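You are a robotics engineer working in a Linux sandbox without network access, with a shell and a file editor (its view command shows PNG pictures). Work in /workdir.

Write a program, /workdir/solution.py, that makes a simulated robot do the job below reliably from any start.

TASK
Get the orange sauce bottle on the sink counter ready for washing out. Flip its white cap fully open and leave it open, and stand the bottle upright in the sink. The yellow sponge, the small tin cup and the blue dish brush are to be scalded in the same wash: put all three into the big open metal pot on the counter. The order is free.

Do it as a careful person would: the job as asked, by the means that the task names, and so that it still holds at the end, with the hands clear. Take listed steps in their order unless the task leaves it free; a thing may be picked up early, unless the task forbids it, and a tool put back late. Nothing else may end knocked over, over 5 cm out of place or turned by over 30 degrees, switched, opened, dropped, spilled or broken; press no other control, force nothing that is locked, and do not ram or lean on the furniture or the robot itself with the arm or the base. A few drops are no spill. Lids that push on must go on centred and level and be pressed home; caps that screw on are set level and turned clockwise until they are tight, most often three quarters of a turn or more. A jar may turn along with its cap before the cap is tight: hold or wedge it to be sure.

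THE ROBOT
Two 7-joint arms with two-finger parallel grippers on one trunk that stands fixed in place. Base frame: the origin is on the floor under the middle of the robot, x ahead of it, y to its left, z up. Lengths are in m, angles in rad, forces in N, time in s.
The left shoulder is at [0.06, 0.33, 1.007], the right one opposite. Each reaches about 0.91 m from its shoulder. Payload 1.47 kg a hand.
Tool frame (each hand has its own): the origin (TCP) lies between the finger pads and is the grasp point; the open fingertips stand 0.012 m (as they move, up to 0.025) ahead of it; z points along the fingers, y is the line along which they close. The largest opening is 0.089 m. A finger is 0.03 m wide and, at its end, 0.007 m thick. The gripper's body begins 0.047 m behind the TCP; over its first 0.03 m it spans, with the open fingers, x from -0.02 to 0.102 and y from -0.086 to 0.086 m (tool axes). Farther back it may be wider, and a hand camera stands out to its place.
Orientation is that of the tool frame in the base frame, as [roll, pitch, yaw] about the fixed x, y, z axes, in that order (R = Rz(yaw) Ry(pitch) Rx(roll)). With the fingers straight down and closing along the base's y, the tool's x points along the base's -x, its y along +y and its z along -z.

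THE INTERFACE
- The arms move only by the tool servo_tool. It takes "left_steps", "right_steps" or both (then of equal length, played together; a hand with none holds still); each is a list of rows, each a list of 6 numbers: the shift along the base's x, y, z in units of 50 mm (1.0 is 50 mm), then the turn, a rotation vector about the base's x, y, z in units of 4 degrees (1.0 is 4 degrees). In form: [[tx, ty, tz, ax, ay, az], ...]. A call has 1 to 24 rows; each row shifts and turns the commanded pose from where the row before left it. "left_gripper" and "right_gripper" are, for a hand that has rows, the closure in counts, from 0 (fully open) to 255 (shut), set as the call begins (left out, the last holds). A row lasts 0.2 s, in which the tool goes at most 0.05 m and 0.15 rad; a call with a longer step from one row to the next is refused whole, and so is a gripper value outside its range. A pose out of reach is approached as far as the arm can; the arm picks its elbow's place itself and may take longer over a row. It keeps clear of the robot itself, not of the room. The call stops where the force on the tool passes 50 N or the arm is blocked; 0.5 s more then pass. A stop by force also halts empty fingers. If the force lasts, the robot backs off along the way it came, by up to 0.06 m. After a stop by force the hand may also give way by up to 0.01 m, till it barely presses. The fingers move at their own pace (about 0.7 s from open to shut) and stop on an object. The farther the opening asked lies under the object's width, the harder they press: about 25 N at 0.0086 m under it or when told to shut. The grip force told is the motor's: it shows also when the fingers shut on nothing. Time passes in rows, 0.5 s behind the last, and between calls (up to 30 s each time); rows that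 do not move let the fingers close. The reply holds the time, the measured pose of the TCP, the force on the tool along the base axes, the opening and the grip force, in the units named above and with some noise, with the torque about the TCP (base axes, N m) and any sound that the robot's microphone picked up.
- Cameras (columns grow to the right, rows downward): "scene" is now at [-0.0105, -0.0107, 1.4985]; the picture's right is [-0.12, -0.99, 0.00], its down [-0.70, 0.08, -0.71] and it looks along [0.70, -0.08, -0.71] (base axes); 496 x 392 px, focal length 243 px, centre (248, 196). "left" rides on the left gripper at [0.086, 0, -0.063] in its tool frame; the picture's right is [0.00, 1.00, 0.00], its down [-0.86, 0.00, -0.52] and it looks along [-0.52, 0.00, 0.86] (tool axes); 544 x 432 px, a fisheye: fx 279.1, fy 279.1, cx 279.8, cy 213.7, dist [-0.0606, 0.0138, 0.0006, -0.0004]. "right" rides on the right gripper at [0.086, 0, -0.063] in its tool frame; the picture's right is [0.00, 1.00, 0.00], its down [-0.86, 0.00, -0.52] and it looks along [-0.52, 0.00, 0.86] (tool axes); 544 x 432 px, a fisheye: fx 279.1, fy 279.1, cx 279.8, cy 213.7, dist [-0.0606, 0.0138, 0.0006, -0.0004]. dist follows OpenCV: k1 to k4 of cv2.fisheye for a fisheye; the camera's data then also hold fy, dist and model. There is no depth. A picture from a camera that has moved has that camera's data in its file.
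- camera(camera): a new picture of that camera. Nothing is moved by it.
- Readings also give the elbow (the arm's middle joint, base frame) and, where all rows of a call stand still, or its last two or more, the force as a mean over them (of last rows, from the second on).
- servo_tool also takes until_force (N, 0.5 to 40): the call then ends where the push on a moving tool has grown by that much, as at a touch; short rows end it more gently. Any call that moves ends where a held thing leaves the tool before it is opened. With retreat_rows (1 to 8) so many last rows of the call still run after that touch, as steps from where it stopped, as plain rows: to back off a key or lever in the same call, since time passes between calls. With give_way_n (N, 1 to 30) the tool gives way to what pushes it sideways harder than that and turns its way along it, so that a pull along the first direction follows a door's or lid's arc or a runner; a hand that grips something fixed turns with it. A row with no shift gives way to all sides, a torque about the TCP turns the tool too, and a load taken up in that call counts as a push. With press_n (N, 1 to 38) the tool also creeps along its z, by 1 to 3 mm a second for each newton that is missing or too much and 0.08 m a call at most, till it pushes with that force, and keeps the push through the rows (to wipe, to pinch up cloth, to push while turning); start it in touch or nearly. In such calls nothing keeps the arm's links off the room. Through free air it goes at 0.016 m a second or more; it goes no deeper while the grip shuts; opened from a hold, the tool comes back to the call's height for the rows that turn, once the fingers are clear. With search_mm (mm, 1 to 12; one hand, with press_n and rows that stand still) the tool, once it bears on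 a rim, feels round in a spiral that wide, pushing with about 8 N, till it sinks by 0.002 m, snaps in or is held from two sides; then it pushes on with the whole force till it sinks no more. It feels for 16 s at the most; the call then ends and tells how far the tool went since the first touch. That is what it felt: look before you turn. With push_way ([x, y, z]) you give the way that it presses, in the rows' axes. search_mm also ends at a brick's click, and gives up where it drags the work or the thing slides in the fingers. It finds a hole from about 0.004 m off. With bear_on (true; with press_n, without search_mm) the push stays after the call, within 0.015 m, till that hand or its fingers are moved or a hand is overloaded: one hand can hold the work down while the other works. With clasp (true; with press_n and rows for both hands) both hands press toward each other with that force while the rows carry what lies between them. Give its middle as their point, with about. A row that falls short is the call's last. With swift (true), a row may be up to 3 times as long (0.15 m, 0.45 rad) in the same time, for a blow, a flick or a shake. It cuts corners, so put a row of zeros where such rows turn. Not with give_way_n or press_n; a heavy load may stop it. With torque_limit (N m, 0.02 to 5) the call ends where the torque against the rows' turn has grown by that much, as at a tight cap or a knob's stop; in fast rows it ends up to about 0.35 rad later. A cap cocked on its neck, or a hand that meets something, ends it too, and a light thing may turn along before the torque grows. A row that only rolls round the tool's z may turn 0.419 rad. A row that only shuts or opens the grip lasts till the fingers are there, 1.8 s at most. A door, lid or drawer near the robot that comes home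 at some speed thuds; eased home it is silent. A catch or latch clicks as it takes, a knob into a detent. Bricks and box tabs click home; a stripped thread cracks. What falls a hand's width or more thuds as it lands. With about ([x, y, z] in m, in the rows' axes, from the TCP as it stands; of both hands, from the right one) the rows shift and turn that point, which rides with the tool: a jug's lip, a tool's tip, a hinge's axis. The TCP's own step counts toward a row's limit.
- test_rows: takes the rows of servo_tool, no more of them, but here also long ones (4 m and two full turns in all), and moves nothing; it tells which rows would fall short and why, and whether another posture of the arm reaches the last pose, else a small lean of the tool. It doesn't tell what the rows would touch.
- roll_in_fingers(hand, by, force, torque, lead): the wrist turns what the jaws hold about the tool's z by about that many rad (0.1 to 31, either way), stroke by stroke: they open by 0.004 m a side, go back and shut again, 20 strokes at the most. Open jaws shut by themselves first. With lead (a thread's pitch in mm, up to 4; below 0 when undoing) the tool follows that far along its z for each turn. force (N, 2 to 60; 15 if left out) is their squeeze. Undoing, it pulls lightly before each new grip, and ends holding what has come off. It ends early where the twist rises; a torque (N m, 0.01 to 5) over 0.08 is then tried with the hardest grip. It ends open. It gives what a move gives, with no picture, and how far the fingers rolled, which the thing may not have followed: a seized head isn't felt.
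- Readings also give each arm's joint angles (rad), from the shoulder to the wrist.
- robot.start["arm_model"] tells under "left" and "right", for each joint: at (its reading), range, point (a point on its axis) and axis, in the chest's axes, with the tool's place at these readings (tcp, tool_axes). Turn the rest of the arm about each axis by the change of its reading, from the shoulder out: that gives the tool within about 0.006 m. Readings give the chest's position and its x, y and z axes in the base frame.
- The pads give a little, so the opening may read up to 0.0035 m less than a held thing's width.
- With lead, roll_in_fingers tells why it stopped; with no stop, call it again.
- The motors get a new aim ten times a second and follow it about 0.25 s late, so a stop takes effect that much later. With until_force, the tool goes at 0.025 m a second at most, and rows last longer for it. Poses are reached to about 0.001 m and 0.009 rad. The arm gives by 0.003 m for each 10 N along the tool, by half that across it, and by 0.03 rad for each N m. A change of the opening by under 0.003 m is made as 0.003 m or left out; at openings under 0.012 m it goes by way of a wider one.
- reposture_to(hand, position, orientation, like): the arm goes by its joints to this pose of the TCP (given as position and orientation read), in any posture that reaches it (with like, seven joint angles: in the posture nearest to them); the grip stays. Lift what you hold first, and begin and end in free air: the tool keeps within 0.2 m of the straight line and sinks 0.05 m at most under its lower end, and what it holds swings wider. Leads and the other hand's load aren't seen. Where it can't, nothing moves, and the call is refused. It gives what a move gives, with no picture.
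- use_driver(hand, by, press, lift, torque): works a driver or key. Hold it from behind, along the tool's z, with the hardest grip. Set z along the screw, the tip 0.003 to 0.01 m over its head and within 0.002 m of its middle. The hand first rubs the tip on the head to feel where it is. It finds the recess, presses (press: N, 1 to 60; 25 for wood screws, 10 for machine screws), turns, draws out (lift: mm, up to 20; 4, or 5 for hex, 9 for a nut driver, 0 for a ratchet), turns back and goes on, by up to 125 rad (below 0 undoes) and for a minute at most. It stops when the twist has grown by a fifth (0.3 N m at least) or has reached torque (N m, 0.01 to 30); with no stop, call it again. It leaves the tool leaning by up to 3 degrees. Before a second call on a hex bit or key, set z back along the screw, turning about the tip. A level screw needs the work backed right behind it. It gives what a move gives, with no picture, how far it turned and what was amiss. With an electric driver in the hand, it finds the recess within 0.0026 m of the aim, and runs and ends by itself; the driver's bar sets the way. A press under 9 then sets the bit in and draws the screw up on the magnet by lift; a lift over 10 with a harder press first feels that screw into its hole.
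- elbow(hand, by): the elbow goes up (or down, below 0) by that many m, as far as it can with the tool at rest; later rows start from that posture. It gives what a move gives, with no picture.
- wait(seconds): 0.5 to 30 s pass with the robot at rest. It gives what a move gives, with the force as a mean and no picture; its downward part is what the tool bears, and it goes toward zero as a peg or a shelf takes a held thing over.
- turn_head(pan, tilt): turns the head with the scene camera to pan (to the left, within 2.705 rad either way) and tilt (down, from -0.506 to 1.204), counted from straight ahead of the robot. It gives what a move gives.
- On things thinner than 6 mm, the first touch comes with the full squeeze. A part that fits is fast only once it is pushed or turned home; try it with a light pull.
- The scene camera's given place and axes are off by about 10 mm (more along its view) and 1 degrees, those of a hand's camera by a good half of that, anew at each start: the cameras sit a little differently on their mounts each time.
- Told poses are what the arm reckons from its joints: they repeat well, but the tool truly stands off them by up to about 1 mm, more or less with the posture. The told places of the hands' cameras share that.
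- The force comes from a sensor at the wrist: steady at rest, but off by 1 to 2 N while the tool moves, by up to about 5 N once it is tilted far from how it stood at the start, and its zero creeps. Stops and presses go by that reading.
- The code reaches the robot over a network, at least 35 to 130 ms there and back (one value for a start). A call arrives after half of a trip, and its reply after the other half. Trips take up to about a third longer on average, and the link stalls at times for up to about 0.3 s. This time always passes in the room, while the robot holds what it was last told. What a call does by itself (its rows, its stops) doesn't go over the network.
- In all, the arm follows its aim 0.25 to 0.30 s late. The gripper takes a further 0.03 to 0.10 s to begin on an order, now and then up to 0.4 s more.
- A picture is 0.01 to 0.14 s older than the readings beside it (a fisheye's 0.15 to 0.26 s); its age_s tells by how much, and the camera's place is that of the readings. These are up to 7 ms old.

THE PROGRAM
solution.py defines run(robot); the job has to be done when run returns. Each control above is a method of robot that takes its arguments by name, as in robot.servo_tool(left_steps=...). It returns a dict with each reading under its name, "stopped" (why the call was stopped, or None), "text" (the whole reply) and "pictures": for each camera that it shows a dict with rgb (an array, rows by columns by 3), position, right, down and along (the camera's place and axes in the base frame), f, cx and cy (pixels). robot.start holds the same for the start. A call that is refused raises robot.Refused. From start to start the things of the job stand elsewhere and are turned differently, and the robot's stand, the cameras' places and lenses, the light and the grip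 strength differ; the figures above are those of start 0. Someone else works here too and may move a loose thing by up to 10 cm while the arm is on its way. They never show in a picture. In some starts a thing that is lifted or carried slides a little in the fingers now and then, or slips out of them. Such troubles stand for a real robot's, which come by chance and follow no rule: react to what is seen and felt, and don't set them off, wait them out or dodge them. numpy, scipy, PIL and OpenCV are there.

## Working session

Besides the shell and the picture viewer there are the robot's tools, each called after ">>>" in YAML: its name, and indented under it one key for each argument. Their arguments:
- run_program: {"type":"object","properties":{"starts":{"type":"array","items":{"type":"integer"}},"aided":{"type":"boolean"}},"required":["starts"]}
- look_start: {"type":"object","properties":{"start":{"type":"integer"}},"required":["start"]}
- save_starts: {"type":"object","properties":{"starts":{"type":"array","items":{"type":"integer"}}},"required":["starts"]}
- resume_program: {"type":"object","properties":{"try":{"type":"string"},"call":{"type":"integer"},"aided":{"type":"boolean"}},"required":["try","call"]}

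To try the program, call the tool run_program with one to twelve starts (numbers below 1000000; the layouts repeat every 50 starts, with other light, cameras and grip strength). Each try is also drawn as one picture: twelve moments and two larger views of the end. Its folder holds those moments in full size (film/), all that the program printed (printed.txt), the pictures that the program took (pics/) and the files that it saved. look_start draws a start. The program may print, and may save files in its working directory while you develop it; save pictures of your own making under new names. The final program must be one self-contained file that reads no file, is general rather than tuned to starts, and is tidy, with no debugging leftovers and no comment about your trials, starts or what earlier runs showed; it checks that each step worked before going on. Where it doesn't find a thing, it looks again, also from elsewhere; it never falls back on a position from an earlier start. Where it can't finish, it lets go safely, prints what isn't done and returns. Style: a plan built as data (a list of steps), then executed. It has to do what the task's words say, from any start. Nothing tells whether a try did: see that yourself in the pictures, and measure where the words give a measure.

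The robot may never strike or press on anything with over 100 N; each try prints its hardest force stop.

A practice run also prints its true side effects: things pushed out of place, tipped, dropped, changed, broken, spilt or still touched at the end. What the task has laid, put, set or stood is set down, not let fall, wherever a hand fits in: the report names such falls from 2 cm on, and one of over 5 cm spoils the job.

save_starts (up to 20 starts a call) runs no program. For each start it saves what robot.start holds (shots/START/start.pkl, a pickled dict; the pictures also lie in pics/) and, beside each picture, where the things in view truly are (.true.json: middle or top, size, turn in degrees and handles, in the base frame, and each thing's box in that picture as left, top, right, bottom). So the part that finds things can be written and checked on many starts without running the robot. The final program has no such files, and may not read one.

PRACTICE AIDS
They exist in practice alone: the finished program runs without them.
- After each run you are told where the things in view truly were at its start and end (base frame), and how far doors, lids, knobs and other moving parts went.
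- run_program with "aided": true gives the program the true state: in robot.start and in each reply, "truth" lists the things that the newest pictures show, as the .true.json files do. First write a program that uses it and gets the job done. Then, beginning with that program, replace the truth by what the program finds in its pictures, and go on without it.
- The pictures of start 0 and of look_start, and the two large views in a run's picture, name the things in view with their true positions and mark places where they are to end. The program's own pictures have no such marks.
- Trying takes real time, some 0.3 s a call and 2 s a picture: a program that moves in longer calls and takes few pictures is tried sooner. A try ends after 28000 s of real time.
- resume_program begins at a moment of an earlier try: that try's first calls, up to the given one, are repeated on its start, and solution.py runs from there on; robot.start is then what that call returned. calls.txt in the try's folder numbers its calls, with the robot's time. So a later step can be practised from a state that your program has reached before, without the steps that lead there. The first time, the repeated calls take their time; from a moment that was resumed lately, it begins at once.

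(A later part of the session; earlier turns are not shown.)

```bash
cd /workdir && cat src/c_find.py src/d_room.py
```

```text
# ---------------------------------------------------------------- the things

BASIN = np.array([0.148, 0.198])                            # half sizes of the sink's opening
BASIN_DEPTH = 0.127
FRONT, BACK, RIGHT, LEFT = -0.259, 0.239, -0.289, 0.872     # counter edges, from the sink's middle
POT_RADIUS, POT_HEIGHT, POT_FLOOR = 0.120, 0.182, 0.004
CAP_RADIUS, CAP_BOTTOM, CAP_TOP = 0.020, 0.180, 0.2045
HINGE = np.array([-CAP_RADIUS, 0.0, 0.194])                 # the thumb tab points along +x
LID_STOP = 120.0


def oval(half_x, half_y, z, power=2.7):
    unit = ring(1.0, 0.0, 32)[:, :2]
    unit /= (np.abs(unit) ** power).sum(1, keepdims=True) ** (1 / power)
    return np.column_stack([unit * (half_x, half_y), np.full(len(unit), z)])


def knob(x, z, radius):
    return np.vstack([ring(radius, z, 16), ring(0.6 * radius, z + 0.006, 8),
                      ring(0.6 * radius, z - 0.006, 8)]) + (x, 0, 0)


def lid(angle):
    """Lid and thumb tab, opened by an angle."""
    swing = turn((0, -1, 0), angle)
    return [(part - HINGE) @ swing.T + HINGE for part in (
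        np.vstack([ring(CAP_RADIUS, HINGE[2]), ring(CAP_RADIUS, CAP_TOP)]),
        block((0.018, 0.025), (-0.0075, 0.0075), (0.195, 0.199)))]


@dataclass
class Shape:
    parts: list             # convex pieces, standing on z = 0
    colour: str             # None for bare metal
    level: float            # height at which it is searched for
    size: float             # radius over which its colour is gathered
    turns: tuple            # first guesses of its turn, from the long axis of its colour
    posts: list             # x, y, radius and height of upright cylinders that cover it
    sure: float             # support from which it counts as found


SHAPES = {
    "sponge": Shape([block((-0.044, 0.044), (-0.030, 0.030), (0.0, 0.026))], "yellow", 0.015, 0.06, (0, 60, 120),
                    [(x, 0, 0.038, 0.03) for x in (-0.018, 0.018)], 0.30),
    "cup": Shape([np.vstack([ring(0.0398, 0), ring(0.0385, 0.047), ring(0.0357, 0.0535), ring(0.029, 0.0562)])],
                 None, 0.03, 0.04, (0,), [(0, 0, 0.04, 0.057)], 0.42),
    "brush": Shape([np.vstack([knob(-0.111, 0.006, 0.0114), knob(-0.027, 0.018, 0.011)]),
                    np.vstack([knob(-0.027, 0.018, 0.011), knob(0.032, 0.031, 0.0085)]),
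                    np.vstack([knob(0.032, 0.031, 0.0085), knob(0.084, 0.031, 0.008)]),
                    knob(0.099, 0.030, 0.021)], "blue", 0.02, 0.25, (0, 180),
                   [(x, 0, 0.014, 0.04) for x in np.arange(-0.11, 0.08, 0.02)] + [(0.099, 0, 0.027, 0.04)], 0.30),
    "bottle": Shape([np.vstack([oval(0.0255, 0.0403, 0.004), oval(0.0253, 0.0402, 0.119), oval(0.0242, 0.0384, 0.135),
                                oval(0.0194, 0.022, 0.164, 2.2), ring(0.015, 0.175)]),
                     np.vstack([ring(CAP_RADIUS, CAP_BOTTOM), ring(CAP_RADIUS, HINGE[2])])], "orange", 0.145, 0.04,
                    (0, 45, 90, 135), [(0, y, 0.028, 0.16) for y in (-0.015, 0.015)] + [(0, 0, 0.026, 0.207)], 0.30),
}


@dataclass
class Thing:
    name: str
    position: np.ndarray    # middle of its underside
    yaw: float
    lid_angle: float = 0.0

    def parts(self):
        return [placed(part, self.position, self.yaw) for part in SHAPES[self.name].parts]

    def points(self):
        bristles = [ring(0.024, 0.002, 12) + (0.099, 0, 0)] if self.name == "brush" else []
        return np.vstack(self.parts() + [placed(part, self.position, self.yaw) for part in bristles])

    def frame(self):
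        return Pose(self.position, turn(UP, self.yaw))

    def posts(self):
        posts = np.array(SHAPES[self.name].posts + [(-0.035, 0, 0.022, 0.24)] * (self.lid_angle > 0))
        feet = placed(posts[:, :3] * (1, 1, 0), self.position, self.yaw)
        return np.column_stack([feet[:, :2], posts[:, 2], feet[:, 2] + posts[:, 3]])

    def support(self, views):
        """How well the pictures show the thing in this place: about 0.5 if they do, 0 if not."""
        colour, parts = SHAPES[self.name].colour, self.parts()
        if self.name == "bottle":
            cap = np.vstack([parts[1], placed(lid(0)[0], self.position)]) if self.lid_angle == 0 else parts[1]
            scores = [(v.colour_support(parts[0], colour) + v.edge_support(parts[0]) + v.edge_support(cap)) / 3
                      for v in views]
        elif colour:
            scores = [np.mean([v.colour_support(part, colour) for part in parts]) for v in views]
        else:
            scores = [v.edge_support(parts[0]) for v in views]
        return float(np.mean(scores))

    def fitted(self, views, step=0.003):
        """The same thing, shifted and turned to where the pictures show it best."""
        def moved(q):
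            return replace(self, position=np.r_[q[:2], self.position[2]], yaw=wrap(q[2]) if len(q) > 2 else 0.0)
        count = 2 if self.name == "cup" else 3
        return moved(climb(lambda q: moved(q).support(views),
                           np.r_[self.position[:2], self.yaw][:count], (step, step, 1000 * step)[:count]))

    def certainty(self, views):
        """Support, counted over the part of the thing that the pictures can show."""
        return self.support(views) / max(0.5, np.mean([view.shows(self.points()) for view in views]))


def find_sink(views, level):
    """The middle of the sink's opening, from its outline and the edges of the counter."""
    grid = Grid((0.25, 1.15), (-0.8, 0.8), 0.002)
    circle = ring(1.0, 0.0, 500)[:, :2]
    unit = circle / (circle ** 4).sum(1, keepdims=True) ** 0.25
    normals = unit ** 3 / BASIN
    points, normals = [unit * BASIN], [normals / np.linalg.norm(normals, axis=1, keepdims=True)]
    for start, end, normal in (((FRONT, RIGHT), (FRONT, 0.4), (1, 0)), ((BACK, RIGHT), (BACK, 0.4), (1, 0)),
                               ((FRONT, RIGHT), (BACK, RIGHT), (0, 1))):
        points.append(np.linspace(start, end, 120))
        normals.append(np.tile(normal, (120, 1)))
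    score = grid.match(sum(grid.edges(view, level) for view in views), np.vstack(points), np.vstack(normals))
    return np.r_[grid.peaks(score, 1)[0], level] if score.max() > 0.25 * len(views) else None


def find_pot(views, grid, level):
    """The middle of the pot's underside, from its bright rim."""
    rim = ring(POT_RADIUS, POT_HEIGHT, 300)
    score = grid.match(sum(grid.edges(view, level + POT_HEIGHT) for view in views), rim, rim / POT_RADIUS)
    borders = [ring(POT_RADIUS + half, POT_HEIGHT, 60) for half in (-0.002, 0.002)]

    def support(xy):
        return np.mean([view.edge_support(border + (*xy, level)) for view in views for border in borders])

    best = climb(support, grid.peaks(score, 1)[0], (0.002, 0.002))
    return np.r_[best, level] if support(best) > 0.2 else None


def first_guesses(name, views, grid, level):
    """Places and turns where the thing may stand on a level surface."""
    shape = SHAPES[name]
    if shape.colour is None:
        score = sum(grid.match(sum(grid.edges(view, level + z) for view in views), ring(r, 0, 120), ring(1, 0, 120))
                    for z, r in ((0.003, 0.0395), (0.05, 0.038)))
        return [(xy, 0.0) for xy in grid.peaks(score, 15)]
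    points = grid.at(level + shape.level)
    clear = np.array([grid.clear(view, points) for view in views])
    share = (clear * [view.from_above(view.map(shape.colour), points) for view in views]).sum(0) / (clear.sum(0) + 0.3)
    smooth = cv2.GaussianBlur(share, (0, 0), 5)
    guesses = []
    for peak in grid.peaks(smooth * (smooth > 0.1) - (smooth <= 0.1), 6):
        weights = share ** 2 * (np.hypot(grid.x - peak[0], grid.y - peak[1]) < shape.size)
        if weights.sum() > 30:
            spots, weights = points[..., :2].reshape(-1, 2), weights.ravel()
            middle = np.average(spots, 0, weights)
            axis = azimuth_of(np.linalg.eigh(np.cov(spots.T, aweights=weights))[1][:, 1])
            if all(np.linalg.norm(middle - other) > 0.015 for other, _ in guesses):
                guesses += [(middle, axis + angle) for angle in shape.turns]
    return guesses


def tab_support(bottle, views):
    """How much better the shut cap's outline fits with a thumb tab on the side of bottle.yaw than without."""
    disc, tab = (placed(part, bottle.position, bottle.yaw) for part in lid(0))
    cap = np.vstack([disc, bottle.parts()[1]])
    total = 0.0
    for view in views:
        for part, other, sign, count in ((tab, cap, 1, 32), (cap, tab, -1, 128)):
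            pixels, normals = view.outline(part, count)
            hull = cv2.convexHull(view.project(other).astype(np.float32))
            depth = np.array([cv2.pointPolygonTest(hull, tuple(pixel), True) for pixel in pixels.tolist()])
            total += sign * view.edges_along(pixels, normals)[sign * depth < -1.5].sum()
    return total / len(views)


# ---------------------------------------------------------------- the arms as bodies

SHOULDERS = {"left": np.array([0.06, 0.33, 1.007]), "right": np.array([0.06, -0.33, 1.007])}
UPPER_ARM, FOREARM, REACH = 0.298, 0.351, 0.640
OPEN = 0.0888
CAMERA = np.array([0.086, 0.0, -0.063])


@dataclass
class Pose:
    position: np.ndarray
    axes: np.ndarray

    def shifted(self, shift):
        return Pose(self.position + shift, self.axes)

    def backed(self, distance):
        return self.shifted(-distance * self.axes[:, 2])

    def to_room(self, points):
        return points @ self.axes.T + self.position

    def to_tool(self, points):
        return (points - self.position) @ self.axes

    def lean(self):
        """The turn that leans fingers pointing straight down into this pose."""
        axis = np.cross(-UP, self.axes[:, 2])
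        size = np.linalg.norm(axis)
        return axis / (size + 1e-12) * np.arctan2(size, -self.axes[2, 2])

    def camera_side(self):
        return azimuth_of(Rotation.from_rotvec(self.lean()).inv().apply(self.axes[:, 0].copy()))


def outward(hand, position):
    return azimuth_of(position - SHOULDERS[hand])


def wrist_turn(hand, pose):
    """The camera's side, counted from the side away from the shoulder. The wrist can't pass 180."""
    return wrap(pose.camera_side() - outward(hand, pose.backed(0.2).position))


def between(hand, start, end, share):
    """A pose on the way from start to end, turning the way that the wrist can."""
    sweep = wrap(end.camera_side() - start.camera_side())
    sweep += 360 * round((wrist_turn(hand, end) - wrist_turn(hand, start) - sweep) / 360)
    lean = Rotation.from_rotvec(start.lean() + share * (end.lean() - start.lean())).as_matrix()
    return Pose(start.position + share * (end.position - start.position),
                lean @ hand_axes(start.camera_side() + share * sweep))


def steps_along(hand, poses, step, spin):
    """Poses no farther apart than step and spin, from after the first of the poses to the last."""
    steps = []
    for start, end in zip(poses, poses[1:]):
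        angle = (np.degrees(np.linalg.norm(end.lean() - start.lean()))
                 + 2 * np.degrees(Rotation.from_matrix(hand_axes(between(hand, start, end, 0.5).camera_side())
                                                       @ hand_axes(start.camera_side()).T).magnitude()))
        count = int(max(np.linalg.norm(end.position - start.position) / step, angle / spin)) + 1
        steps += [between(hand, start, end, (k + 1) / count) for k in range(count)]
    return steps


def wrist_of(hand, pose):
    """The wrist's middle and the forearm's direction, with the elbow up."""
    fingers, flange = pose.axes[:, 2], pose.backed(0.247).position
    inward = Rotation.from_rotvec(pose.lean()).apply(-heading(outward(hand, flange)))
    wrist = flange + 0.076 * inward
    span = wrist - SHOULDERS[hand]
    length = np.clip(np.linalg.norm(span), 0.1, UPPER_ARM + FOREARM - 1e-4)
    drop = np.arccos((FOREARM ** 2 + length ** 2 - UPPER_ARM ** 2) / (2 * FOREARM * length)) + 0.22
    slope = np.arcsin(np.clip(span[2] / length, -1, 1)) - drop
    forearm = np.cos(slope) * heading(azimuth_of(span)) + np.sin(slope) * UP
    across = -forearm + (forearm @ fingers) * fingers
    if across @ inward > 0.4:
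        wrist = flange + 0.076 * across / np.linalg.norm(across)
    return wrist, forearm


def spare_reach(hand, pose):
    return REACH - np.linalg.norm(wrist_of(hand, pose)[0] - SHOULDERS[hand])


def within_reach(hand, pose, spare=0.005):
    """The pose, leaned away from the shoulder as far as the arm needs to reach it."""
    axis = heading(outward(hand, pose.position) - 90)
    for angle in range(0, 60, 3):
        leaned = Pose(pose.position, turn(axis, angle) @ pose.axes)
        if spare_reach(hand, leaned) > spare:
            break
    return leaned


def fingertip(width):
    """How far the fingertips stand ahead of the TCP."""
    return 0.025 - 0.013 * (width / OPEN) ** 2


@lru_cache(maxsize=None)
def hand_balls(width):
    """Middles and radii of balls that cover the hand, in tool axes; the first eight are the fingertips."""
    half, tip, links = width / 2, fingertip(width), 0.052 + 0.034 * width / OPEN
    points = [block((-0.015, 0.015), (-half - 0.007, -half, half, half + 0.007), (tip,)),
              block((-0.015, 0.015), (-half - 0.014, half + 0.014), (tip - 0.03,)),
              block((-0.019, 0.019), (-half - 0.03, half + 0.03), (tip - 0.055,)),
              block((-0.02, 0.02), (-links, links), (-0.06, -0.08)),
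              block((-0.03, 0.03), (-0.054, -0.02, 0.02, 0.054), (-0.05, -0.085, -0.12)),
              block((-0.038, 0.038), (-0.03, 0.0, 0.03), (-0.15,)),
              block((0.0,), (-0.054, 0.054), (-0.15,)),
              block((0.055, 0.08, 0.11), (-0.016, 0.016), (-0.06, -0.10)),
              block((-0.06,), (-0.02, 0.02), (-0.083, -0.122))]
    points = np.vstack(points)
    return (np.vstack([points, block((0,), (0,), (-0.165, -0.21, -0.255))]),
            np.r_[np.zeros(len(points)), 0.05, 0.045, 0.045])


def arm_balls(hand, pose, width):
    points, radii = hand_balls(round(width, 3))
    wrist, forearm = wrist_of(hand, pose)
    back = np.array([0.0, 0.05, 0.10, 0.16, 0.22, 0.29])
    return (np.vstack([pose.to_room(points), wrist - np.outer(back, forearm)]),
            np.r_[radii, 0.055, 0.06, 0.06, 0.055, 0.05, 0.05])


# ---------------------------------------------------------------- the room

class Room:
    """What is known of the counter and the things on it."""

    def __init__(self, sink):
        self.sink, self.level = sink, sink[2]
        self.pot, self.things = None, {}

    def grid(self, level):
        if level < self.level - 0.05:
            return Grid(self.sink[0] + BASIN[0] * np.array([-1, 1]), self.sink[1] + BASIN[1] * np.array([-1, 1]), 0.002)
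        return Grid(self.sink[0] + np.array([FRONT, BACK]), self.sink[1] + np.array([RIGHT, LEFT]), 0.002)

    def inside_basin(self, points):
        """How far level points lie inside the sink's opening."""
        corner = np.abs(points[..., :2] - self.sink[:2]) - (BASIN - 0.09)
        return 0.09 - np.linalg.norm(np.maximum(corner, 0), axis=-1) - np.minimum(corner.max(-1), 0)

    def on_counter(self, points):
        """How far level points lie inside the edges of the counter top."""
        x, y = (points[..., :2] - self.sink[:2]).T
        return np.minimum.reduce([x - FRONT, BACK - x, y - RIGHT, LEFT - y, -self.inside_basin(points)])

    def in_pot(self, thing):
        return np.linalg.norm((thing.position - self.pot)[:2]) < POT_RADIUS

    def above_surfaces(self, points):
        """Distance from the counter top and from the sink."""
        x, _, z = (points - self.sink).T
        basin = np.minimum(self.inside_basin(points) - 0.01 + 0.15 * np.minimum(z, 0), z + BASIN_DEPTH)
        return np.maximum.reduce([z, FRONT - x, basin])

    def from_walls(self, points):
        x, y, z = (points - self.sink).T
        tap = np.maximum.reduce([-x, y + 0.08, 0.17 - z])
        return np.minimum.reduce([np.maximum(y - RIGHT, FRONT - 0.1 - x), BACK - 0.02 - x, tap])

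    def from_pot(self, points, inside=False):
        radius, z = np.linalg.norm((points - self.pot)[..., :2], axis=-1), points[..., 2] - self.pot[2]
        if inside:
            return np.maximum(POT_RADIUS - 0.003 - radius, z - POT_HEIGHT)
        handles = np.maximum(radius - 0.158, np.abs(z - 0.156) - 0.012)
        return np.minimum(np.maximum(radius - POT_RADIUS - 0.003, z - POT_HEIGHT), handles)

    def from_things(self, points, without=()):
        posts = [thing.posts() for name, thing in self.things.items() if name not in without]
        if not posts:
            return np.ones(len(points))
        posts = np.vstack(posts)
        aside = np.linalg.norm(points[:, None, :2] - posts[:, :2], axis=2) - posts[:, 2]
        return np.maximum(aside, points[:, 2:] - posts[:, 3]).min(1)

    def free_space(self, points, without=(), inside_pot=False):
        """Distance from all that stands up from the counter."""
        return np.minimum.reduce([self.from_walls(points), self.from_pot(points, inside_pot),
                                  self.from_things(points, without)])

    def clearance(self, hand, pose, width, load=None, without=(), inside_pot=False):
        """The least gap between the arm, with its load in tool axes, and anything else."""
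        points, radii = arm_balls(hand, pose, width)
        gaps = [self.free_space(points, without, inside_pot) - radii, (self.above_surfaces(points) - radii)[12:]]
        if load is not None:
            gaps.append(self.free_space(pose.to_room(load), without, inside_pot))
        return float(np.concatenate(gaps).min())

    def views_of(self, thing, views):
        """The views in which nothing known hides the thing."""
        target = thing.position + SHAPES[thing.name].level * UP
        shares = np.linspace(0.03, 1, 60)[:, None]

        def hidden(view):
            line = target + shares * (view.position - target)
            near_pot = np.linalg.norm((line - self.pot)[:, :2], axis=1) - POT_RADIUS
            wall = -near_pot if self.in_pot(thing) else near_pot
            return (np.maximum(wall, line[:, 2] - self.pot[2] - POT_HEIGHT).min() < 0.005
                    or self.from_things(line, [thing.name]).min() < 0.0 or self.above_surfaces(line).min() < 0.0)

        return [view for view in views if view.shows(thing.points()) > 0.4 and not hidden(view)]

    def find(self, name, views):
        """The thing as the views show it, on the counter or on the floor of the sink; None if they don't."""
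        known = self.things.get(name)
        best, best_score = None, 0.0
        for level in (self.level, self.level - BASIN_DEPTH)[:1 if name == "cup" else 2]:
            for xy, yaw in first_guesses(name, views, self.grid(level), level):
                thing = Thing(name, np.r_[xy, level], yaw, known.lid_angle if known else 0.0)
                usable = self.views_of(thing, views)
                if len(usable) >= 2:
                    thing = thing.fitted(usable, 0.005)
                    certainty = thing.certainty(usable)
                    score = (certainty - 0.2) * np.sqrt(len(usable))
                    if certainty > SHAPES[name].sure and score > best_score:
                        best, best_score = thing, score
        return best
```

```bash
cd /workdir && cat src/e_plan.py dv.py e2.py xlib.py solution.py
```

```text
# ---------------------------------------------------------------- choosing poses

@dataclass
class Grip:
    point: tuple            # where the pads bear, in the thing's axes
    sides: tuple            # camera sides that close the jaws the right way, from the thing's turn
    leans: range
    best_lean: float
    opening: float
    widths: tuple           # least and greatest reading of a good hold


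GRIPS = {
    "sponge": Grip((0, 0, 0.013), (0, 180), range(-25, 36, 5), 0, 0.086, (0.012, 0.066)),
    "cup": Grip((0, 0, 0.036), tuple(range(0, 360, 10)), range(-35, 31, 5), -10, OPEN, (0.068, 0.083)),
    "brush": Grip((0, 0, 0.023), (0, 180), range(0, 41, 5), 40, 0.055, (0.009, 0.028)),
    "bottle": Grip((0, 0, 0.187), (0, 180), range(-20, 26, 5), 0, 0.07, (0.035, 0.044)),
}
HOVER = 0.07
WRIST_LIMIT = 145.0


def rate(room, hand, poses, width, load=None, without=()):
    """The clearance along some poses, up to what is ample; below 0 if the arm can't take them."""
    if any(abs(wrist_turn(hand, pose)) > WRIST_LIMIT for pose in poses) or spare_reach(hand, poses[0]) < 0:
        return -1.0
    return min(0.022, *(room.clearance(hand, pose, width, load, without) for pose in poses))


def grasps(room, hand, thing):
    """All the ways in which the hand can take the thing, the best first, with their clearances."""
    grip, found = GRIPS[thing.name], []
    tip = fingertip(np.mean(grip.widths))
    for side in grip.sides:
        for lean in grip.leans:
            pose = Pose(thing.frame().to_room(np.array(grip.point)), hand_axes(thing.yaw + side, lean))
            pose = pose.backed(tip - 0.012)
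            lowest = pose.to_room(block((-0.015, 0.015), (0,), (tip,)))[:, 2].min()
            pose = pose.shifted(max(0.0, thing.position[2] + 0.005 - lowest) * UP)
            gap = rate(room, hand, [pose.backed(d) for d in (0, HOVER / 2, HOVER)], grip.opening, without=[thing.name])
            if gap > 0.006 and spare_reach(hand, within_reach(hand, pose.backed(HOVER))) > 0:
                worth = gap - 0.0004 * abs(lean - grip.best_lean) - 0.00002 * abs(wrist_turn(hand, pose))
                found.append((worth, gap, pose))
    return [(pose, gap) for _, gap, pose in sorted(found, key=lambda entry: -entry[0])]


@dataclass
class Load:
    """A thing in the hand, with the tool's pose in the thing's own axes."""
    thing: Thing
    grasp: Pose

    @staticmethod
    def of(thing, pose):
        frame = thing.frame()
        return Load(thing, Pose(frame.to_tool(pose.position), frame.axes.T @ pose.axes))

    def points(self):
        """Points of the thing in tool axes."""
        return self.grasp.to_tool(replace(self.thing, position=np.zeros(3), yaw=0.0).points()[::3])

    def pose_for(self, thing):
        """The tool's pose that stands the load in the place of thing."""
        frame = thing.frame()
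        return Pose(frame.to_room(self.grasp.position), frame.axes @ self.grasp.axes)

    def carried_by(self, pose):
        """The load as it is when the tool has this pose, and its tilt."""
        axes = pose.axes @ self.grasp.axes.T
        thing = replace(self.thing, position=pose.position - axes @ self.grasp.position, yaw=azimuth_of(axes[:, 0]))
        return thing, float(np.degrees(np.arccos(np.clip(axes[2, 2], -1, 1))))


def route(room, hand, start, goal, width, load=None, without=()):
    """The lowest clear way from start to goal, as a list of poses; None if there is none."""
    points = None if load is None else load.points()
    upright = load is not None and load.thing.name == "bottle"

    def gap(pose):
        low = pose.to_room(hand_balls(round(width, 3))[0][:8] if points is None else points)
        return min(room.clearance(hand, pose, width, points, without), room.above_surfaces(low).min() + 0.012,
                   spare_reach(hand, pose) + 0.025)

    needed = min(0.022, gap(start), gap(goal)) - 0.003
    best, best_gap = None, min(0.008, needed)
    ways = [[start, goal]]
    for rise in np.arange(0.0, 0.25, 0.04):
        for pull in (0.0, 0.06, 0.14):
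            z = max(start.position[2], goal.position[2]) + rise
            vias = [Pose(np.r_[(pose.position - pull * heading(outward(hand, pose.position)))[:2], z], pose.axes)
                    for pose in (start, goal)]
            ways.append([start, *(via if upright else within_reach(hand, via) for via in vias), goal])
    for way in ways:
        least = 1.0
        for pose in steps_along(hand, way, 0.025, 12):
            least = min(least, gap(pose))
            if least < best_gap:
                break
        if least >= needed:
            return way
        if least > best_gap:
            best, best_gap = way, least
    return best


POT_PLACES = {"sponge": (135.0, 0.06), "cup": (-95.0, 0.06), "brush": (180.0, 0.0)}   # bearing and radius


def way_into_pot(room, load, width):
    """Poses of the left hand from above the rim down to where the load meets the bottom of the pot."""
    name, points = load.thing.name, load.points()
    away = outward("left", room.pot)
    bearing, radius = POT_PLACES[name]
    place = room.pot + radius * heading(away + bearing)
    others = [other for other, thing in room.things.items() if other == name or room.in_pot(thing)]
    outside = [other for other in room.things if other == name or other not in others]

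    def pose_at(q, side, lowest):
        axes = Rotation.from_rotvec(np.radians([q[2], q[3], 0])).as_matrix() @ hand_axes(side)
        return Pose(room.pot + (q[0], q[1], lowest - (points @ axes[2]).min()), axes)

    def slack(pose):
        return min(room.clearance("left", pose, width, None, [name], True) - 0.012, spare_reach("left", pose),
                   room.from_pot(pose.to_room(points), True).min() - 0.007,
                   (WRIST_LIMIT - abs(wrist_turn("left", pose))) / 1000)

    def worth(q):
        pose = pose_at(q, q[4], POT_FLOOR)
        thing, tilt = load.carried_by(pose)
        apart = room.from_things(pose.to_room(points), outside).min()
        return (5 * min(slack(pose), 0.0) + 0.5 * min(slack(pose), 0.005) + min(apart, 0.005) - 0.0005 * tilt
                - 0.4 * np.linalg.norm((thing.position - place)[:2]))

    lean = 10 * heading(away - 90)[:2]
    bottom = max((climb(worth, [0, 0, *lean, away + side], (0.01, 0.01, 5, 5, 15)) for side in (-70, 0, 70)), key=worth)
    side, q, way = bottom[4], bottom[:4], [pose_at(bottom, bottom[4], POT_FLOOR)]
    for lowest in np.linspace(POT_FLOOR, POT_HEIGHT + 0.025, 8)[1:]:
        def ease(p, last=q):
            change = np.linalg.norm((p - last) * (1, 1, 0.002, 0.002))
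            return min(slack(pose_at(p, side, lowest)), 0.008) - 0.1 * change
        q = climb(ease, q, (0.005, 0.005, 3, 3))
        way.insert(0, pose_at(q, side, lowest))
    return way if min(slack(pose) for pose in steps_along("left", way, 0.01, 5)) > -0.007 else None


def free_spots(room, thing, yaws, wish):
    """Places where the thing stands well on the counter, the nearest to wish first."""
    grid = Grid(room.sink[0] + np.array([FRONT, 0.0]), room.sink[1] + np.array([RIGHT, LEFT]), 0.01)
    spots = grid.at(room.level).reshape(-1, 3)
    spots = spots[(room.on_counter(spots) > 0.03) & (room.free_space(spots + 0.01 * UP, [thing.name]) > 0.05)]
    for spot in spots[np.argsort(np.linalg.norm((spots - wish)[:, :2], axis=1))]:
        for yaw in yaws:
            moved = replace(thing, position=spot, yaw=yaw)
            points = moved.points()
            if room.on_counter(points).min() > 0.015 and room.free_space(points, [thing.name]).min() > 0.025:
                yield moved


def lookouts(room, hand, target, distance, start, count):
    """Poses from which the hand's camera sees the target, well apart from each other."""
    sight = np.array([-np.sin(np.radians(22)), 0.0, np.cos(np.radians(22))])
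    options = []
    for far in (distance, distance + 0.06, distance + 0.12):
        for side in range(-120, 121, 30):
            for lean in (0, 22, 45):
                axes = hand_axes(outward(hand, target) + side, lean)
                pose = Pose(target - axes @ (CAMERA + far * sight), axes)
                line = np.linspace(pose.to_room(CAMERA), target, 20)[:-3]
                if (rate(room, hand, [pose], OPEN) > 0.02 and pose.position[2] > room.level + 0.1
                        and room.from_pot(line, room.from_pot(target[None])[0] < 0).min() > 0.01):
                    options.append(pose)
        if len(options) >= 3 * count:
            break
    chosen = sorted(options, key=lambda pose: np.linalg.norm(pose.position - start.position)
                    + 0.001 * abs(wrist_turn(hand, pose) - wrist_turn(hand, start)))[:1]
    while 0 < len(chosen) < min(count, len(options)):
        chosen.append(max(options, key=lambda pose: min(
            np.linalg.norm(pose.to_room(CAMERA) - other.to_room(CAMERA)) for other in chosen)
            - 0.0002 * abs(wrist_turn(hand, pose) - wrist_turn(hand, chosen[-1]))))
    return chosen
import glob,pickle,time,sys
for f in sorted(glob.glob('/workdir/src/[a-e]_*.py')): exec(compile(open(f).read(),f,'exec'))
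from geo import save,tile
np.set_printoptions(suppress=True,linewidth=200,precision=4)
CAL=pickle.load(open('tmp/cal12.pkl','rb'))
CAMS={'l':'left','r':'right','s':'scene'}
def V(s,n):
    c=pickle.load(open(f'runs/011_start{s}/{n}.pkl','rb'))
    return View(CAMS[n[0]],c,(*c['tool'],0.089) if 'tool' in c else None).mount(CAL[s][1][CAMS[n[0]]])
ALL='l0 l1 l2 l3 r0 r1 r2 r3'.split()
def show(v,parts,size=120,k=3,centre=None):
    uv=np.vstack([v.outline(p)[0] for p in parts]); c=np.round(uv.mean(0) if centre is None else v.project(centre)).astype(int)-size//2
    im=cv2.warpAffine((255*(v.rgb/255.)**0.7).astype(np.uint8),np.array([[k,0,-c[0]*k],[0,k,-c[1]*k]],float),(size*k,size*k),flags=cv2.INTER_CUBIC)
    for p in uv: cv2.circle(im,tuple(np.round((p-c)*k).astype(int).tolist()),1,(0,255,0),-1)
    return im
from dv import *
TH=pickle.load(open('tmp/things.pkl','rb'))
def mkroom(s):
    T=TH[s]; room=Room(T['sink']); room.pot=T['pot']
    for n in ('bottle','brush','sponge'): room.things[n]=Thing(n,*T[n])
    room.things['cup']=Thing('cup',T['sink']+[-0.028,0.543,0],0)
    return room
def desc(h,p): return f"{p.position.round(3)} side {p.camera_side():.0f} turn {wrist_turn(h,p):.0f} lean {np.degrees(p.lean()[:2]).round()} reach {spare_reach(h,p):.3f}"
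if __name__=='__main__':
  for s in map(int,sys.argv[1:]):
    room=mkroom(s); print('=== start',s); away=outward('left',room.pot)
    t=time.time(); sp=room.things['sponge']; g,gap=grasps(room,'right',sp)[0]; print('sponge right',desc('right',g),round(gap,3))
    load=Load.of(sp,g)
    for m in free_spots(room,sp,(90,120),room.sink+[-0.21,0.2,0]):
        if rate(room,'right',[load.pose_for(m)],0.086,None,['sponge'])>0.015:
            G=grasps(room,'left',m)
            if G and G[0][1]>0.015: break
    print('relay',(m.position-room.sink),m.yaw,round(time.time()-t,1)); room.things['sponge']=m
    for n in ('sponge','cup','brush'):
        t=time.time(); th=room.things[n]; g,gap=grasps(room,'left',th)[0]; print(n,desc('left',g),round(gap,3))
        load=Load.of(th,g); W=way_into_pot(room,load,GRIPS[n].opening)
        if W is None: print('NO WAY'); continue
        for p in W[::7]+W[3:4]: print('    ',desc('left',p),'clear %.3f load %.3f'%(room.clearance('left',p,GRIPS[n].opening,None,[n],True),room.from_pot(p.to_room(load.points()),True).min()))
        th,tilt=load.carried_by(W[-1]); rel=turn(UP,-away)@(th.position-room.pot)
        print('   ->',rel,'yaw',round(wrap(th.yaw-away)),'tilt',round(tilt),'apart %.3f'%room.from_things(W[-1].to_room(load.points()),[n]).min(),round(time.time()-t,1))
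        r=route(room,'left',within_reach('left',g.backed(HOVER)),W[0],0.05,load,[n]); print('   route',None if r is None else [p.position.round(2).tolist() for p in r],round(time.time()-t,1))
        room.things[n]=replace(th,position=np.r_[th.position[:2],room.level+POT_FLOOR])
import numpy as np, pickle
from scipy.spatial.transform import Rotation as Rot
def frame(z, x):
    z=np.array(z,float); z/=np.linalg.norm(z); x=np.array(x,float); x-=z*(x@z); x/=np.linalg.norm(x)
    return np.column_stack([x,np.cross(z,x),z])
def Rz(a): return Rot.from_rotvec([0,0,a]).as_matrix()
def tool(az, tilt, roll=0):
    "fingers lean from straight down by tilt toward azimuth az"
    base=np.diag([-1.,1,-1])
    return Rz(np.radians(az))@Rot.from_rotvec([0,-np.radians(tilt),0]).as_matrix()@base@Rz(np.radians(roll))
CAM_P=np.array([0.086,0,-0.063]); CAM_D=np.array([-0.5173,0,0.8558])
def aim(target,dist,R):
    "TCP position so that the camera looks at target from dist"
    return np.array(target)-R@CAM_D*dist-R@CAM_P
class Bot:
    def __init__(s,robot):
        s.r=robot; s.last=robot.start; s.n=0; s.log=[]
    def pose(s,h):
        return np.array(s.last[h+'_position']),Rot.from_euler('xyz',s.last[h+'_orientation']).as_matrix()
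    def rows(s,h,p,R=None,v=0.045,w=0.14,n=None):
        p0,R0=s.pose(h); R=R0 if R is None else R
        d=np.array(p)-p0; rv=Rot.from_matrix(R@R0.T).as_rotvec()
        n=n or max(1,int(np.ceil(max(np.linalg.norm(d)/v,np.linalg.norm(rv)/w))))
        return [list(d/n/0.05)+list(np.degrees(rv)/n/4)]*n
    def move(s,h,p,R=None,v=0.045,w=0.14,grip=None,quiet=False,**kw):
        rows=s.rows(h,p,R,v,w)
        if grip is not None: kw[h+'_gripper']=grip
        for i in range(0,len(rows),24):
            s.last=s.r.servo_tool(**{h+'_steps':rows[i:i+24]},**kw)
            if s.last['stopped']: break
        p1,R1=s.pose(h)
        if not quiet: print(h,'move',np.round(p,3),'err',np.round(p1-p,4),'rot',0 if R is None else round(np.degrees(Rot.from_matrix(R@R1.T).magnitude()),1),'F',s.last[h+'_wrist_force'],'w',s.last[h+'_width'],'stop',s.last['stopped'],'q',s.last[h+'_joint angles'])
        return s.last
    def grip(s,h,c,n=1):
        s.last=s.r.servo_tool(**{h+'_steps':[[0]*6]*n,h+'_gripper':c})
        print(h,'grip',c,'w',s.last[h+'_width'],'f',s.last[h+'_grasp_force'],'F',s.last[h+'_wrist_force'],s.last['stopped'])
        return s.last
    def snap(s,cam,name=None):
        s.last=s.r.wait(seconds=0.5)
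        c=s.r.camera(camera=cam)['pictures'][cam]
        if cam!='scene': c['tool']=s.pose(cam)
        s.n+=1
        if name: pickle.dump(c,open(name+'.pkl','wb'))
        return c
from scipy.optimize import least_squares
def rod(a,t):
    K=np.array([[0,-a[2],a[1]],[a[2],0,-a[0]],[-a[1],a[0],0]]); return np.eye(3)+np.sin(t)*K+(1-np.cos(t))*K@K
def fk(m,q):
    R=np.eye(3); t=np.zeros(3); CH=np.array([0,0,1.007])
    for i in range(7):
        p=np.array(m['point'][i]); a=np.array(m['axis'][i]); a=a/np.linalg.norm(a)
        Ri=rod(a,q[i]-m['at'][i]); t=t+R@(p-Ri@p); R=R@Ri
    return R@np.array(m['tcp'])+t+CH, R@np.array(m['tool_axes']).T
def ik(m,p,R):
    rg=np.array(m['range']); best=None
    d=np.array(p)-m['point'][0]; q1=np.arctan2(d[1],d[0])*np.sign(m['axis'][0][2])
    for q7 in (0,-2,2):
      for q6 in (1.2,-0.3):
        q0=np.array([q1,0.2,0,1.7,0,q6,q7])
        def f(q):
            P,Q=fk(m,q); return np.r_[P-p,0.3*Rot.from_matrix(Q@R.T).as_rotvec(),0.004*q[2],0.001*q[4]]
        s=least_squares(f,q0,bounds=(rg[:,0]+.1,rg[:,1]-.1))
        if best is None or s.cost<best.cost: best=s
    return best.x,np.linalg.norm(best.fun[:6])
def jump(s,h,p,R):
    q,e=ik(MODEL[h],np.array(p,float),R)
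    t=s.last['clock']
    s.last=s.r.reposture_to(hand=h,position=[float(v) for v in p],orientation=Rot.from_matrix(R).as_euler('xyz').tolist(),like=q.tolist())
    print(h,'jump',np.round(p,3),'ik',np.round(q,2),round(e,4),'got',s.last[h+'_joint angles'],np.round(s.pose(h)[0]-p,4),s.last['stopped'],round(s.last['clock']-t,1))
Bot.jump=jump
def U(az): return np.array([np.cos(np.radians(az)),np.sin(np.radians(az)),0])
Z=np.array([0,0,1.])
MODEL={'left': {'at': [0.76637, -0.26791, -0.04032, 1.30481, -0.01274, 2.10522, -2.42217], 'range': [[-3.05433, 3.05433], [-2.02458, 2.05949], [-3.05433, 3.05433], [-0.05236, 3.15905], [-3.05433, 3.05433], [-1.65806, 3.10669], [-3.05433, 3.05433]], 'point': [[0.06, 0.33, 0.0], [0.06, 0.33, 0.0], [0.0041, 0.3838, 0.2825], [0.042, 0.3503, 0.2964], [0.2345, 0.1823, 0.5374], [0.2345, 0.1823, 0.5374], [0.2915, 0.1322, 0.4404]], 'axis': [[0.0, 0.0, -1.0], [0.6936, 0.7204, 0.0], [0.1907, -0.1837, -0.9643], [0.665, 0.7468, -0.0107], [-0.6466, 0.5684, -0.5088], [0.6602, 0.7511, 0.0002], [0.0003, -0.0005, 1.0]], 'slides': [False, False, False, False, False, False, False], 'tcp': [0.2915, 0.1323, 0.2906], 'tool_axes': [[-1.0, 0.0016, 0.0003], [0.0016, 1.0, 0.0005], [-0.0003, 0.0005, -1.0]]}, 'right': {'at': [0.73094, -0.28082, 0.00332, 1.41721, 0.00052, 2.00573, -2.40716], 'range': [[-3.05433, 3.05433], [-2.02458, 2.05949], [-3.05433, 3.05433], [-0.05236, 3.15905], [-3.05433, 3.05433], [-1.65806, 3.10669], [-3.05433, 3.05433]], 'point': [[0.06, -0.33, 0.0], [0.06, -0.33, 0.0], [-0.0005, -0.3842, 0.2815], [0.037, -0.3504, 0.2961], [0.2433, -0.1639, 0.5105], [0.2433, -0.1639, 0.5105], [0.2997, -0.1131, 0.4135]], 'axis': [[0.0, 0.0, 1.0], [-0.6676, 0.7445, 0.0], [-0.2063, -0.185, 0.9608], [-0.67, 0.7423, -0.0009], [0.6731, 0.6081, 0.4209], [-0.6702, 0.7422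, -0.0004], [-0.0001, -0.0007, -1.0]], 'slides': [False, False, False, False, False, False, False], 'tcp': [0.2996, -0.1132, 0.2637], 'tool_axes': [[-1.0, -0.0001, 0.0001], [-0.0001, 1.0, -0.0007], [-0.0001, -0.0007, -1.0]]}}
import numpy as np, pickle
from scipy.spatial.transform import Rotation as Rot
def frame(z, x):
    z=np.array(z,float); z/=np.linalg.norm(z); x=np.array(x,float); x-=z*(x@z); x/=np.linalg.norm(x)
    return np.column_stack([x,np.cross(z,x),z])
def Rz(a): return Rot.from_rotvec([0,0,a]).as_matrix()
def tool(az, tilt, roll=0):
    "fingers lean from straight down by tilt toward azimuth az"
    base=np.diag([-1.,1,-1])
    return Rz(np.radians(az))@Rot.from_rotvec([0,-np.radians(tilt),0]).as_matrix()@base@Rz(np.radians(roll))
CAM_P=np.array([0.086,0,-0.063]); CAM_D=np.array([-0.5173,0,0.8558])
def aim(target,dist,R):
    "TCP position so that the camera looks at target from dist"
    return np.array(target)-R@CAM_D*dist-R@CAM_P
class Bot:
    def __init__(s,robot):
        s.r=robot; s.last=robot.start; s.n=0; s.log=[]
    def pose(s,h):
        return np.array(s.last[h+'_position']),Rot.from_euler('xyz',s.last[h+'_orientation']).as_matrix()
    def rows(s,h,p,R=None,v=0.045,w=0.14,n=None):
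        p0,R0=s.pose(h); R=R0 if R is None else R
        d=np.array(p)-p0; rv=Rot.from_matrix(R@R0.T).as_rotvec()
        n=n or max(1,int(np.ceil(max(np.linalg.norm(d)/v,np.linalg.norm(rv)/w))))
        return [list(d/n/0.05)+list(np.degrees(rv)/n/4)]*n
    def move(s,h,p,R=None,v=0.045,w=0.14,grip=None,quiet=False,**kw):
        rows=s.rows(h,p,R,v,w)
        if grip is not None: kw[h+'_gripper']=grip
        for i in range(0,len(rows),24):
            s.last=s.r.servo_tool(**{h+'_steps':rows[i:i+24]},**kw)
            if s.last['stopped']: break
        p1,R1=s.pose(h)
        if not quiet: print(h,'move',np.round(p,3),'err',np.round(p1-p,4),'rot',0 if R is None else round(np.degrees(Rot.from_matrix(R@R1.T).magnitude()),1),'F',s.last[h+'_wrist_force'],'w',s.last[h+'_width'],'stop',s.last['stopped'],'q',s.last[h+'_joint angles'])
        return s.last
    def grip(s,h,c,n=1):
        s.last=s.r.servo_tool(**{h+'_steps':[[0]*6]*n,h+'_gripper':c})
        print(h,'grip',c,'w',s.last[h+'_width'],'f',s.last[h+'_grasp_force'],'F',s.last[h+'_wrist_force'],s.last['stopped'])
        return s.last
    def snap(s,cam,name=None):
        s.last=s.r.wait(seconds=0.5)
        c=s.r.camera(camera=cam)['pictures'][cam]
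        if cam!='scene': c['tool']=s.pose(cam)
        s.n+=1
        if name: pickle.dump(c,open(name+'.pkl','wb'))
        return c
from scipy.optimize import least_squares
def rod(a,t):
    K=np.array([[0,-a[2],a[1]],[a[2],0,-a[0]],[-a[1],a[0],0]]); return np.eye(3)+np.sin(t)*K+(1-np.cos(t))*K@K
def fk(m,q):
    R=np.eye(3); t=np.zeros(3); CH=np.array([0,0,1.007])
    for i in range(7):
        p=np.array(m['point'][i]); a=np.array(m['axis'][i]); a=a/np.linalg.norm(a)
        Ri=rod(a,q[i]-m['at'][i]); t=t+R@(p-Ri@p); R=R@Ri
    return R@np.array(m['tcp'])+t+CH, R@np.array(m['tool_axes']).T
def ik(m,p,R):
    rg=np.array(m['range']); best=None
    d=np.array(p)-m['point'][0]; q1=np.arctan2(d[1],d[0])*np.sign(m['axis'][0][2])
    for q7 in (0,-2,2):
      for q6 in (1.2,-0.3):
        q0=np.array([q1,0.2,0,1.7,0,q6,q7])
        def f(q):
            P,Q=fk(m,q); return np.r_[P-p,0.3*Rot.from_matrix(Q@R.T).as_rotvec(),0.004*q[2],0.001*q[4]]
        s=least_squares(f,q0,bounds=(rg[:,0]+.1,rg[:,1]-.1))
        if best is None or s.cost<best.cost: best=s
    return best.x,np.linalg.norm(best.fun[:6])
def jump(s,h,p,R):
    q,e=ik(MODEL[h],np.array(p,float),R)
    t=s.last['clock']
    s.last=s.r.reposture_to(hand=h,position=[float(v) for v in p],orientation=Rot.from_matrix(R).as_euler('xyz').tolist(),like=q.tolist())
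    print(h,'jump',np.round(p,3),'ik',np.round(q,2),round(e,4),'got',s.last[h+'_joint angles'],np.round(s.pose(h)[0]-p,4),s.last['stopped'],round(s.last['clock']-t,1))
Bot.jump=jump
def U(az): return np.array([np.cos(np.radians(az)),np.sin(np.radians(az)),0])
Z=np.array([0,0,1.])
MODEL={'left': {'at': [0.76637, -0.26791, -0.04032, 1.30481, -0.01274, 2.10522, -2.42217], 'range': [[-3.05433, 3.05433], [-2.02458, 2.05949], [-3.05433, 3.05433], [-0.05236, 3.15905], [-3.05433, 3.05433], [-1.65806, 3.10669], [-3.05433, 3.05433]], 'point': [[0.06, 0.33, 0.0], [0.06, 0.33, 0.0], [0.0041, 0.3838, 0.2825], [0.042, 0.3503, 0.2964], [0.2345, 0.1823, 0.5374], [0.2345, 0.1823, 0.5374], [0.2915, 0.1322, 0.4404]], 'axis': [[0.0, 0.0, -1.0], [0.6936, 0.7204, 0.0], [0.1907, -0.1837, -0.9643], [0.665, 0.7468, -0.0107], [-0.6466, 0.5684, -0.5088], [0.6602, 0.7511, 0.0002], [0.0003, -0.0005, 1.0]], 'slides': [False, False, False, False, False, False, False], 'tcp': [0.2915, 0.1323, 0.2906], 'tool_axes': [[-1.0, 0.0016, 0.0003], [0.0016, 1.0, 0.0005], [-0.0003, 0.0005, -1.0]]}, 'right': {'at': [0.73094, -0.28082, 0.00332, 1.41721, 0.00052, 2.00573, -2.40716], 'range': [[-3.05433, 3.05433], [-2.02458, 2.05949], [-3.05433, 3.05433], [-0.05236, 3.15905], [-3.05433, 3.05433], [-1.65806, 3.10669], [-3.05433, 3.05433]], 'point': [[0.06, -0.33, 0.0], [0.06, -0.33, 0.0], [-0.0005, -0.3842, 0.2815], [0.037, -0.3504, 0.2961], [0.2433, -0.1639, 0.5105], [0.2433, -0.1639, 0.5105], [0.2997, -0.1131, 0.4135]], 'axis': [[0.0, 0.0, 1.0], [-0.6676, 0.7445, 0.0], [-0.2063, -0.185, 0.9608], [-0.67, 0.7423, -0.0009], [0.6731, 0.6081, 0.4209], [-0.6702, 0.7422, -0.0004], [-0.0001, -0.0007, -1.0]], 'slides': [False, False, False, False, False, False, False], 'tcp': [0.2996, -0.1132, 0.2637], 'tool_axes': [[-1.0, -0.0001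, 0.0001], [-0.0001, 1.0, -0.0007], [-0.0001, -0.0007, -1.0]]}}
def run(robot):
    b=Bot(robot)
    robot.turn_head(pan=0.0,tilt=0.8)
    b.jump('left',[0.36,0.42,1.15],tool(0,31,180))
    b.jump('right',[0.36,-0.25,1.15],tool(0,31,180))
    b.snap('scene','s0'); b.snap('right','r0')
    b.move('left',[0.60,0.42,1.12],tool(0,31,180)); b.snap('left','l0')
    b.move('left',[0.50,0.30,1.13],tool(0,10,100)); b.snap('left','l1')
    b.move('left',[0.50,0.30,1.13],tool(0,10,180))
    b.move('left',[0.55,0.15,1.13],tool(-20,10,270)); b.snap('left','l2')
    b.move('left',[0.50,0.05,1.15],tool(-25,60,180)); b.snap('left','l3')
    b.move('left',[0.36,0.42,1.15],tool(0,31,180))
    b.move('right',[0.58,-0.22,1.10],tool(0,31,180)); b.snap('right','r1')
    b.move('right',[0.48,-0.15,1.10],tool(20,10,270)); b.snap('right','r2')
    b.move('right',[0.48,-0.25,1.10],tool(0,10,180))
    b.move('right',[0.48,-0.22,1.10],tool(0,10,100)); b.snap('right','r3')
```

```bash
cd /workdir && ls runs runs/011_start0 tmp | head -150 && cat geo.py | head -80
```

```text
runs:
001_start0
003_start0
004_start0
005_start0
006_start0
007_start0
008_start0
009_start0
010_start0
011_start0
011_start1
011_start10
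011_start11
011_start2
011_start3
011_start4
011_start5
011_start6
011_start7
011_start8
011_start9

runs/011_start0:
calls.txt
film
film.png
l0.pkl
l1.pkl
l2.pkl
l3.pkl
pics
printed.txt
r0.pkl
r1.pkl
r2.pkl
r3.pkl
s0.pkl
solution.py

tmp:
a.png
b.png
bottles.pkl
cal0.pkl
cal12.pkl
g.png
sinks.pkl
sv1.png
sv2.png
things.pkl
import numpy as np, cv2, pickle, json, glob
def load(path):
    d=json.load(open(path.replace('.png','.json')))
    for k in ('position','right','down','along','dist'):
        if k in d: d[k]=np.array(d[k],float)
    d['rgb']=cv2.imread(path)[:,:,::-1].copy()
    return d
def start(s): return pickle.load(open(f'shots/{s}/start.pkl','rb'))
def axes(c): return np.array([c['right'],c['down'],c['along']],float)
def project(c,P):
    P=np.asarray(P,float); q=(P-c['position'])@axes(c).T
    if c.get('model')=='fisheye':
        r=np.hypot(q[...,0],q[...,1])+1e-12; t=np.arctan2(r,q[...,2]); k=c['dist']; t2=t*t
        td=t*(1+t2*(k[0]+t2*(k[1]+t2*(k[2]+t2*k[3]))))
        return np.stack([c['cx']+c['f']*td*q[...,0]/r,c['cy']+c['fy']*td*q[...,1]/r],-1)
    return np.stack([c['cx']+c['f']*q[...,0]/q[...,2],c['cy']+c['f']*q[...,1]/q[...,2]],-1)
def ray(c,uv):
    uv=np.asarray(uv,float); x=(uv[...,0]-c['cx'])/c['f']; y=(uv[...,1]-c['cy'])/c.get('fy',c['f'])
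    if c.get('model')=='fisheye':
        td=np.hypot(x,y)+1e-12; t=td.copy(); k=c['dist']
        for _ in range(12):
            t2=t*t; t=td/(1+t2*(k[0]+t2*(k[1]+t2*(k[2]+t2*k[3]))))
        d=np.stack([np.sin(t)*x/td,np.sin(t)*y/td,np.cos(t)],-1)
    else:
        d=np.stack([x,y,np.ones_like(x)],-1); d/=np.linalg.norm(d,axis=-1,keepdims=True)
    return d@axes(c)
def onz(c,uv,z):
    d=ray(c,uv); t=(z-c['position'][2])/d[...,2]; return c['position']+d*t[...,None]
def tri(obs):
    A=np.zeros((3,3)); b=np.zeros(3)
    for c,uv in obs:
        d=ray(c,uv); M=np.eye(3)-np.outer(d,d); A+=M; b+=M@c['position']
    P=np.linalg.solve(A,b)
    return P,[np.round(project(c,P)-uv,1).tolist() for c,uv in obs]
def ortho(c,z,xr=(0.2,1.0),yr=(-0.7,0.7),res=0.001):
    xs=np.arange(xr[1],xr[0],-res); ys=np.arange(yr[1],yr[0],-res)
    X,Y=np.meshgrid(xs,ys,indexing='ij'); P=np.stack([X,Y,np.full_like(X,z)],-1)
    uv=project(c,P).astype(np.float32)
    return cv2.remap(c['rgb'],uv[...,0],uv[...,1],cv2.INTER_CUBIC)
def grid(im,xr,yr,res,step=0.05):
    im=im.copy()
    for x in np.arange(np.ceil(xr[0]/step)*step,xr[1],step):
        r=int(round((xr[1]-x)/res)); cv2.line(im,(0,r),(12,r),(0,255,0),1); cv2.putText(im,f'{x:.2f}',(14,r+4),0,0.4,(0,255,0),1)
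        for y in np.arange(np.ceil(yr[0]/step)*step,yr[1],step):
            cv2.circle(im,(int(round((yr[1]-y)/res)),r),1,(0,255,0),-1)
    for y in np.arange(np.ceil(yr[0]/step)*step,yr[1],step):
        c=int(round((yr[1]-y)/res)); cv2.putText(im,f'{y:.2f}',(c-15,12),0,0.4,(0,255,0),1)
    return im
def save(p,im): cv2.imwrite(p,np.ascontiguousarray(im[:,:,::-1]))
def crop(c,box,k=4):
    x0,y0,x1,y1=box; im=cv2.resize(c['rgb'][y0:y1,x0:x1],None,fx=k,fy=k,interpolation=cv2.INTER_CUBIC)
    st=20 if k<6 else 10
    for x in range((x0//st+1)*st,x1,st): cv2.putText(im,str(x),(int((x-x0+.5)*k)-12,12),0,0.4,(0,255,0),1); cv2.line(im,(int((x-x0+.5)*k),14),(int((x-x0+.5)*k),22),(0,255,0),1)
    for y in range((y0//st+1)*st,y1,st): cv2.putText(im,str(y),(0,int((y-y0+.5)*k)+4),0,0.4,(0,255,0),1); cv2.line(im,(26,int((y-y0+.5)*k)),(34,int((y-y0+.5)*k)),(0,255,0),1)
    return im
def tile(ims,n):
    h=max(i.shape[0] for i in ims); w=max(i.shape[1] for i in ims)
    ims=[np.pad(i,((0,h-i.shape[0]),(0,w-i.shape[1]),(0,0))) for i in ims]
    while len(ims)%n: ims.append(np.zeros_like(ims[0]))
    return np.vstack([np.hstack(ims[i:i+n]) for i in range(0,len(ims),n)])
```

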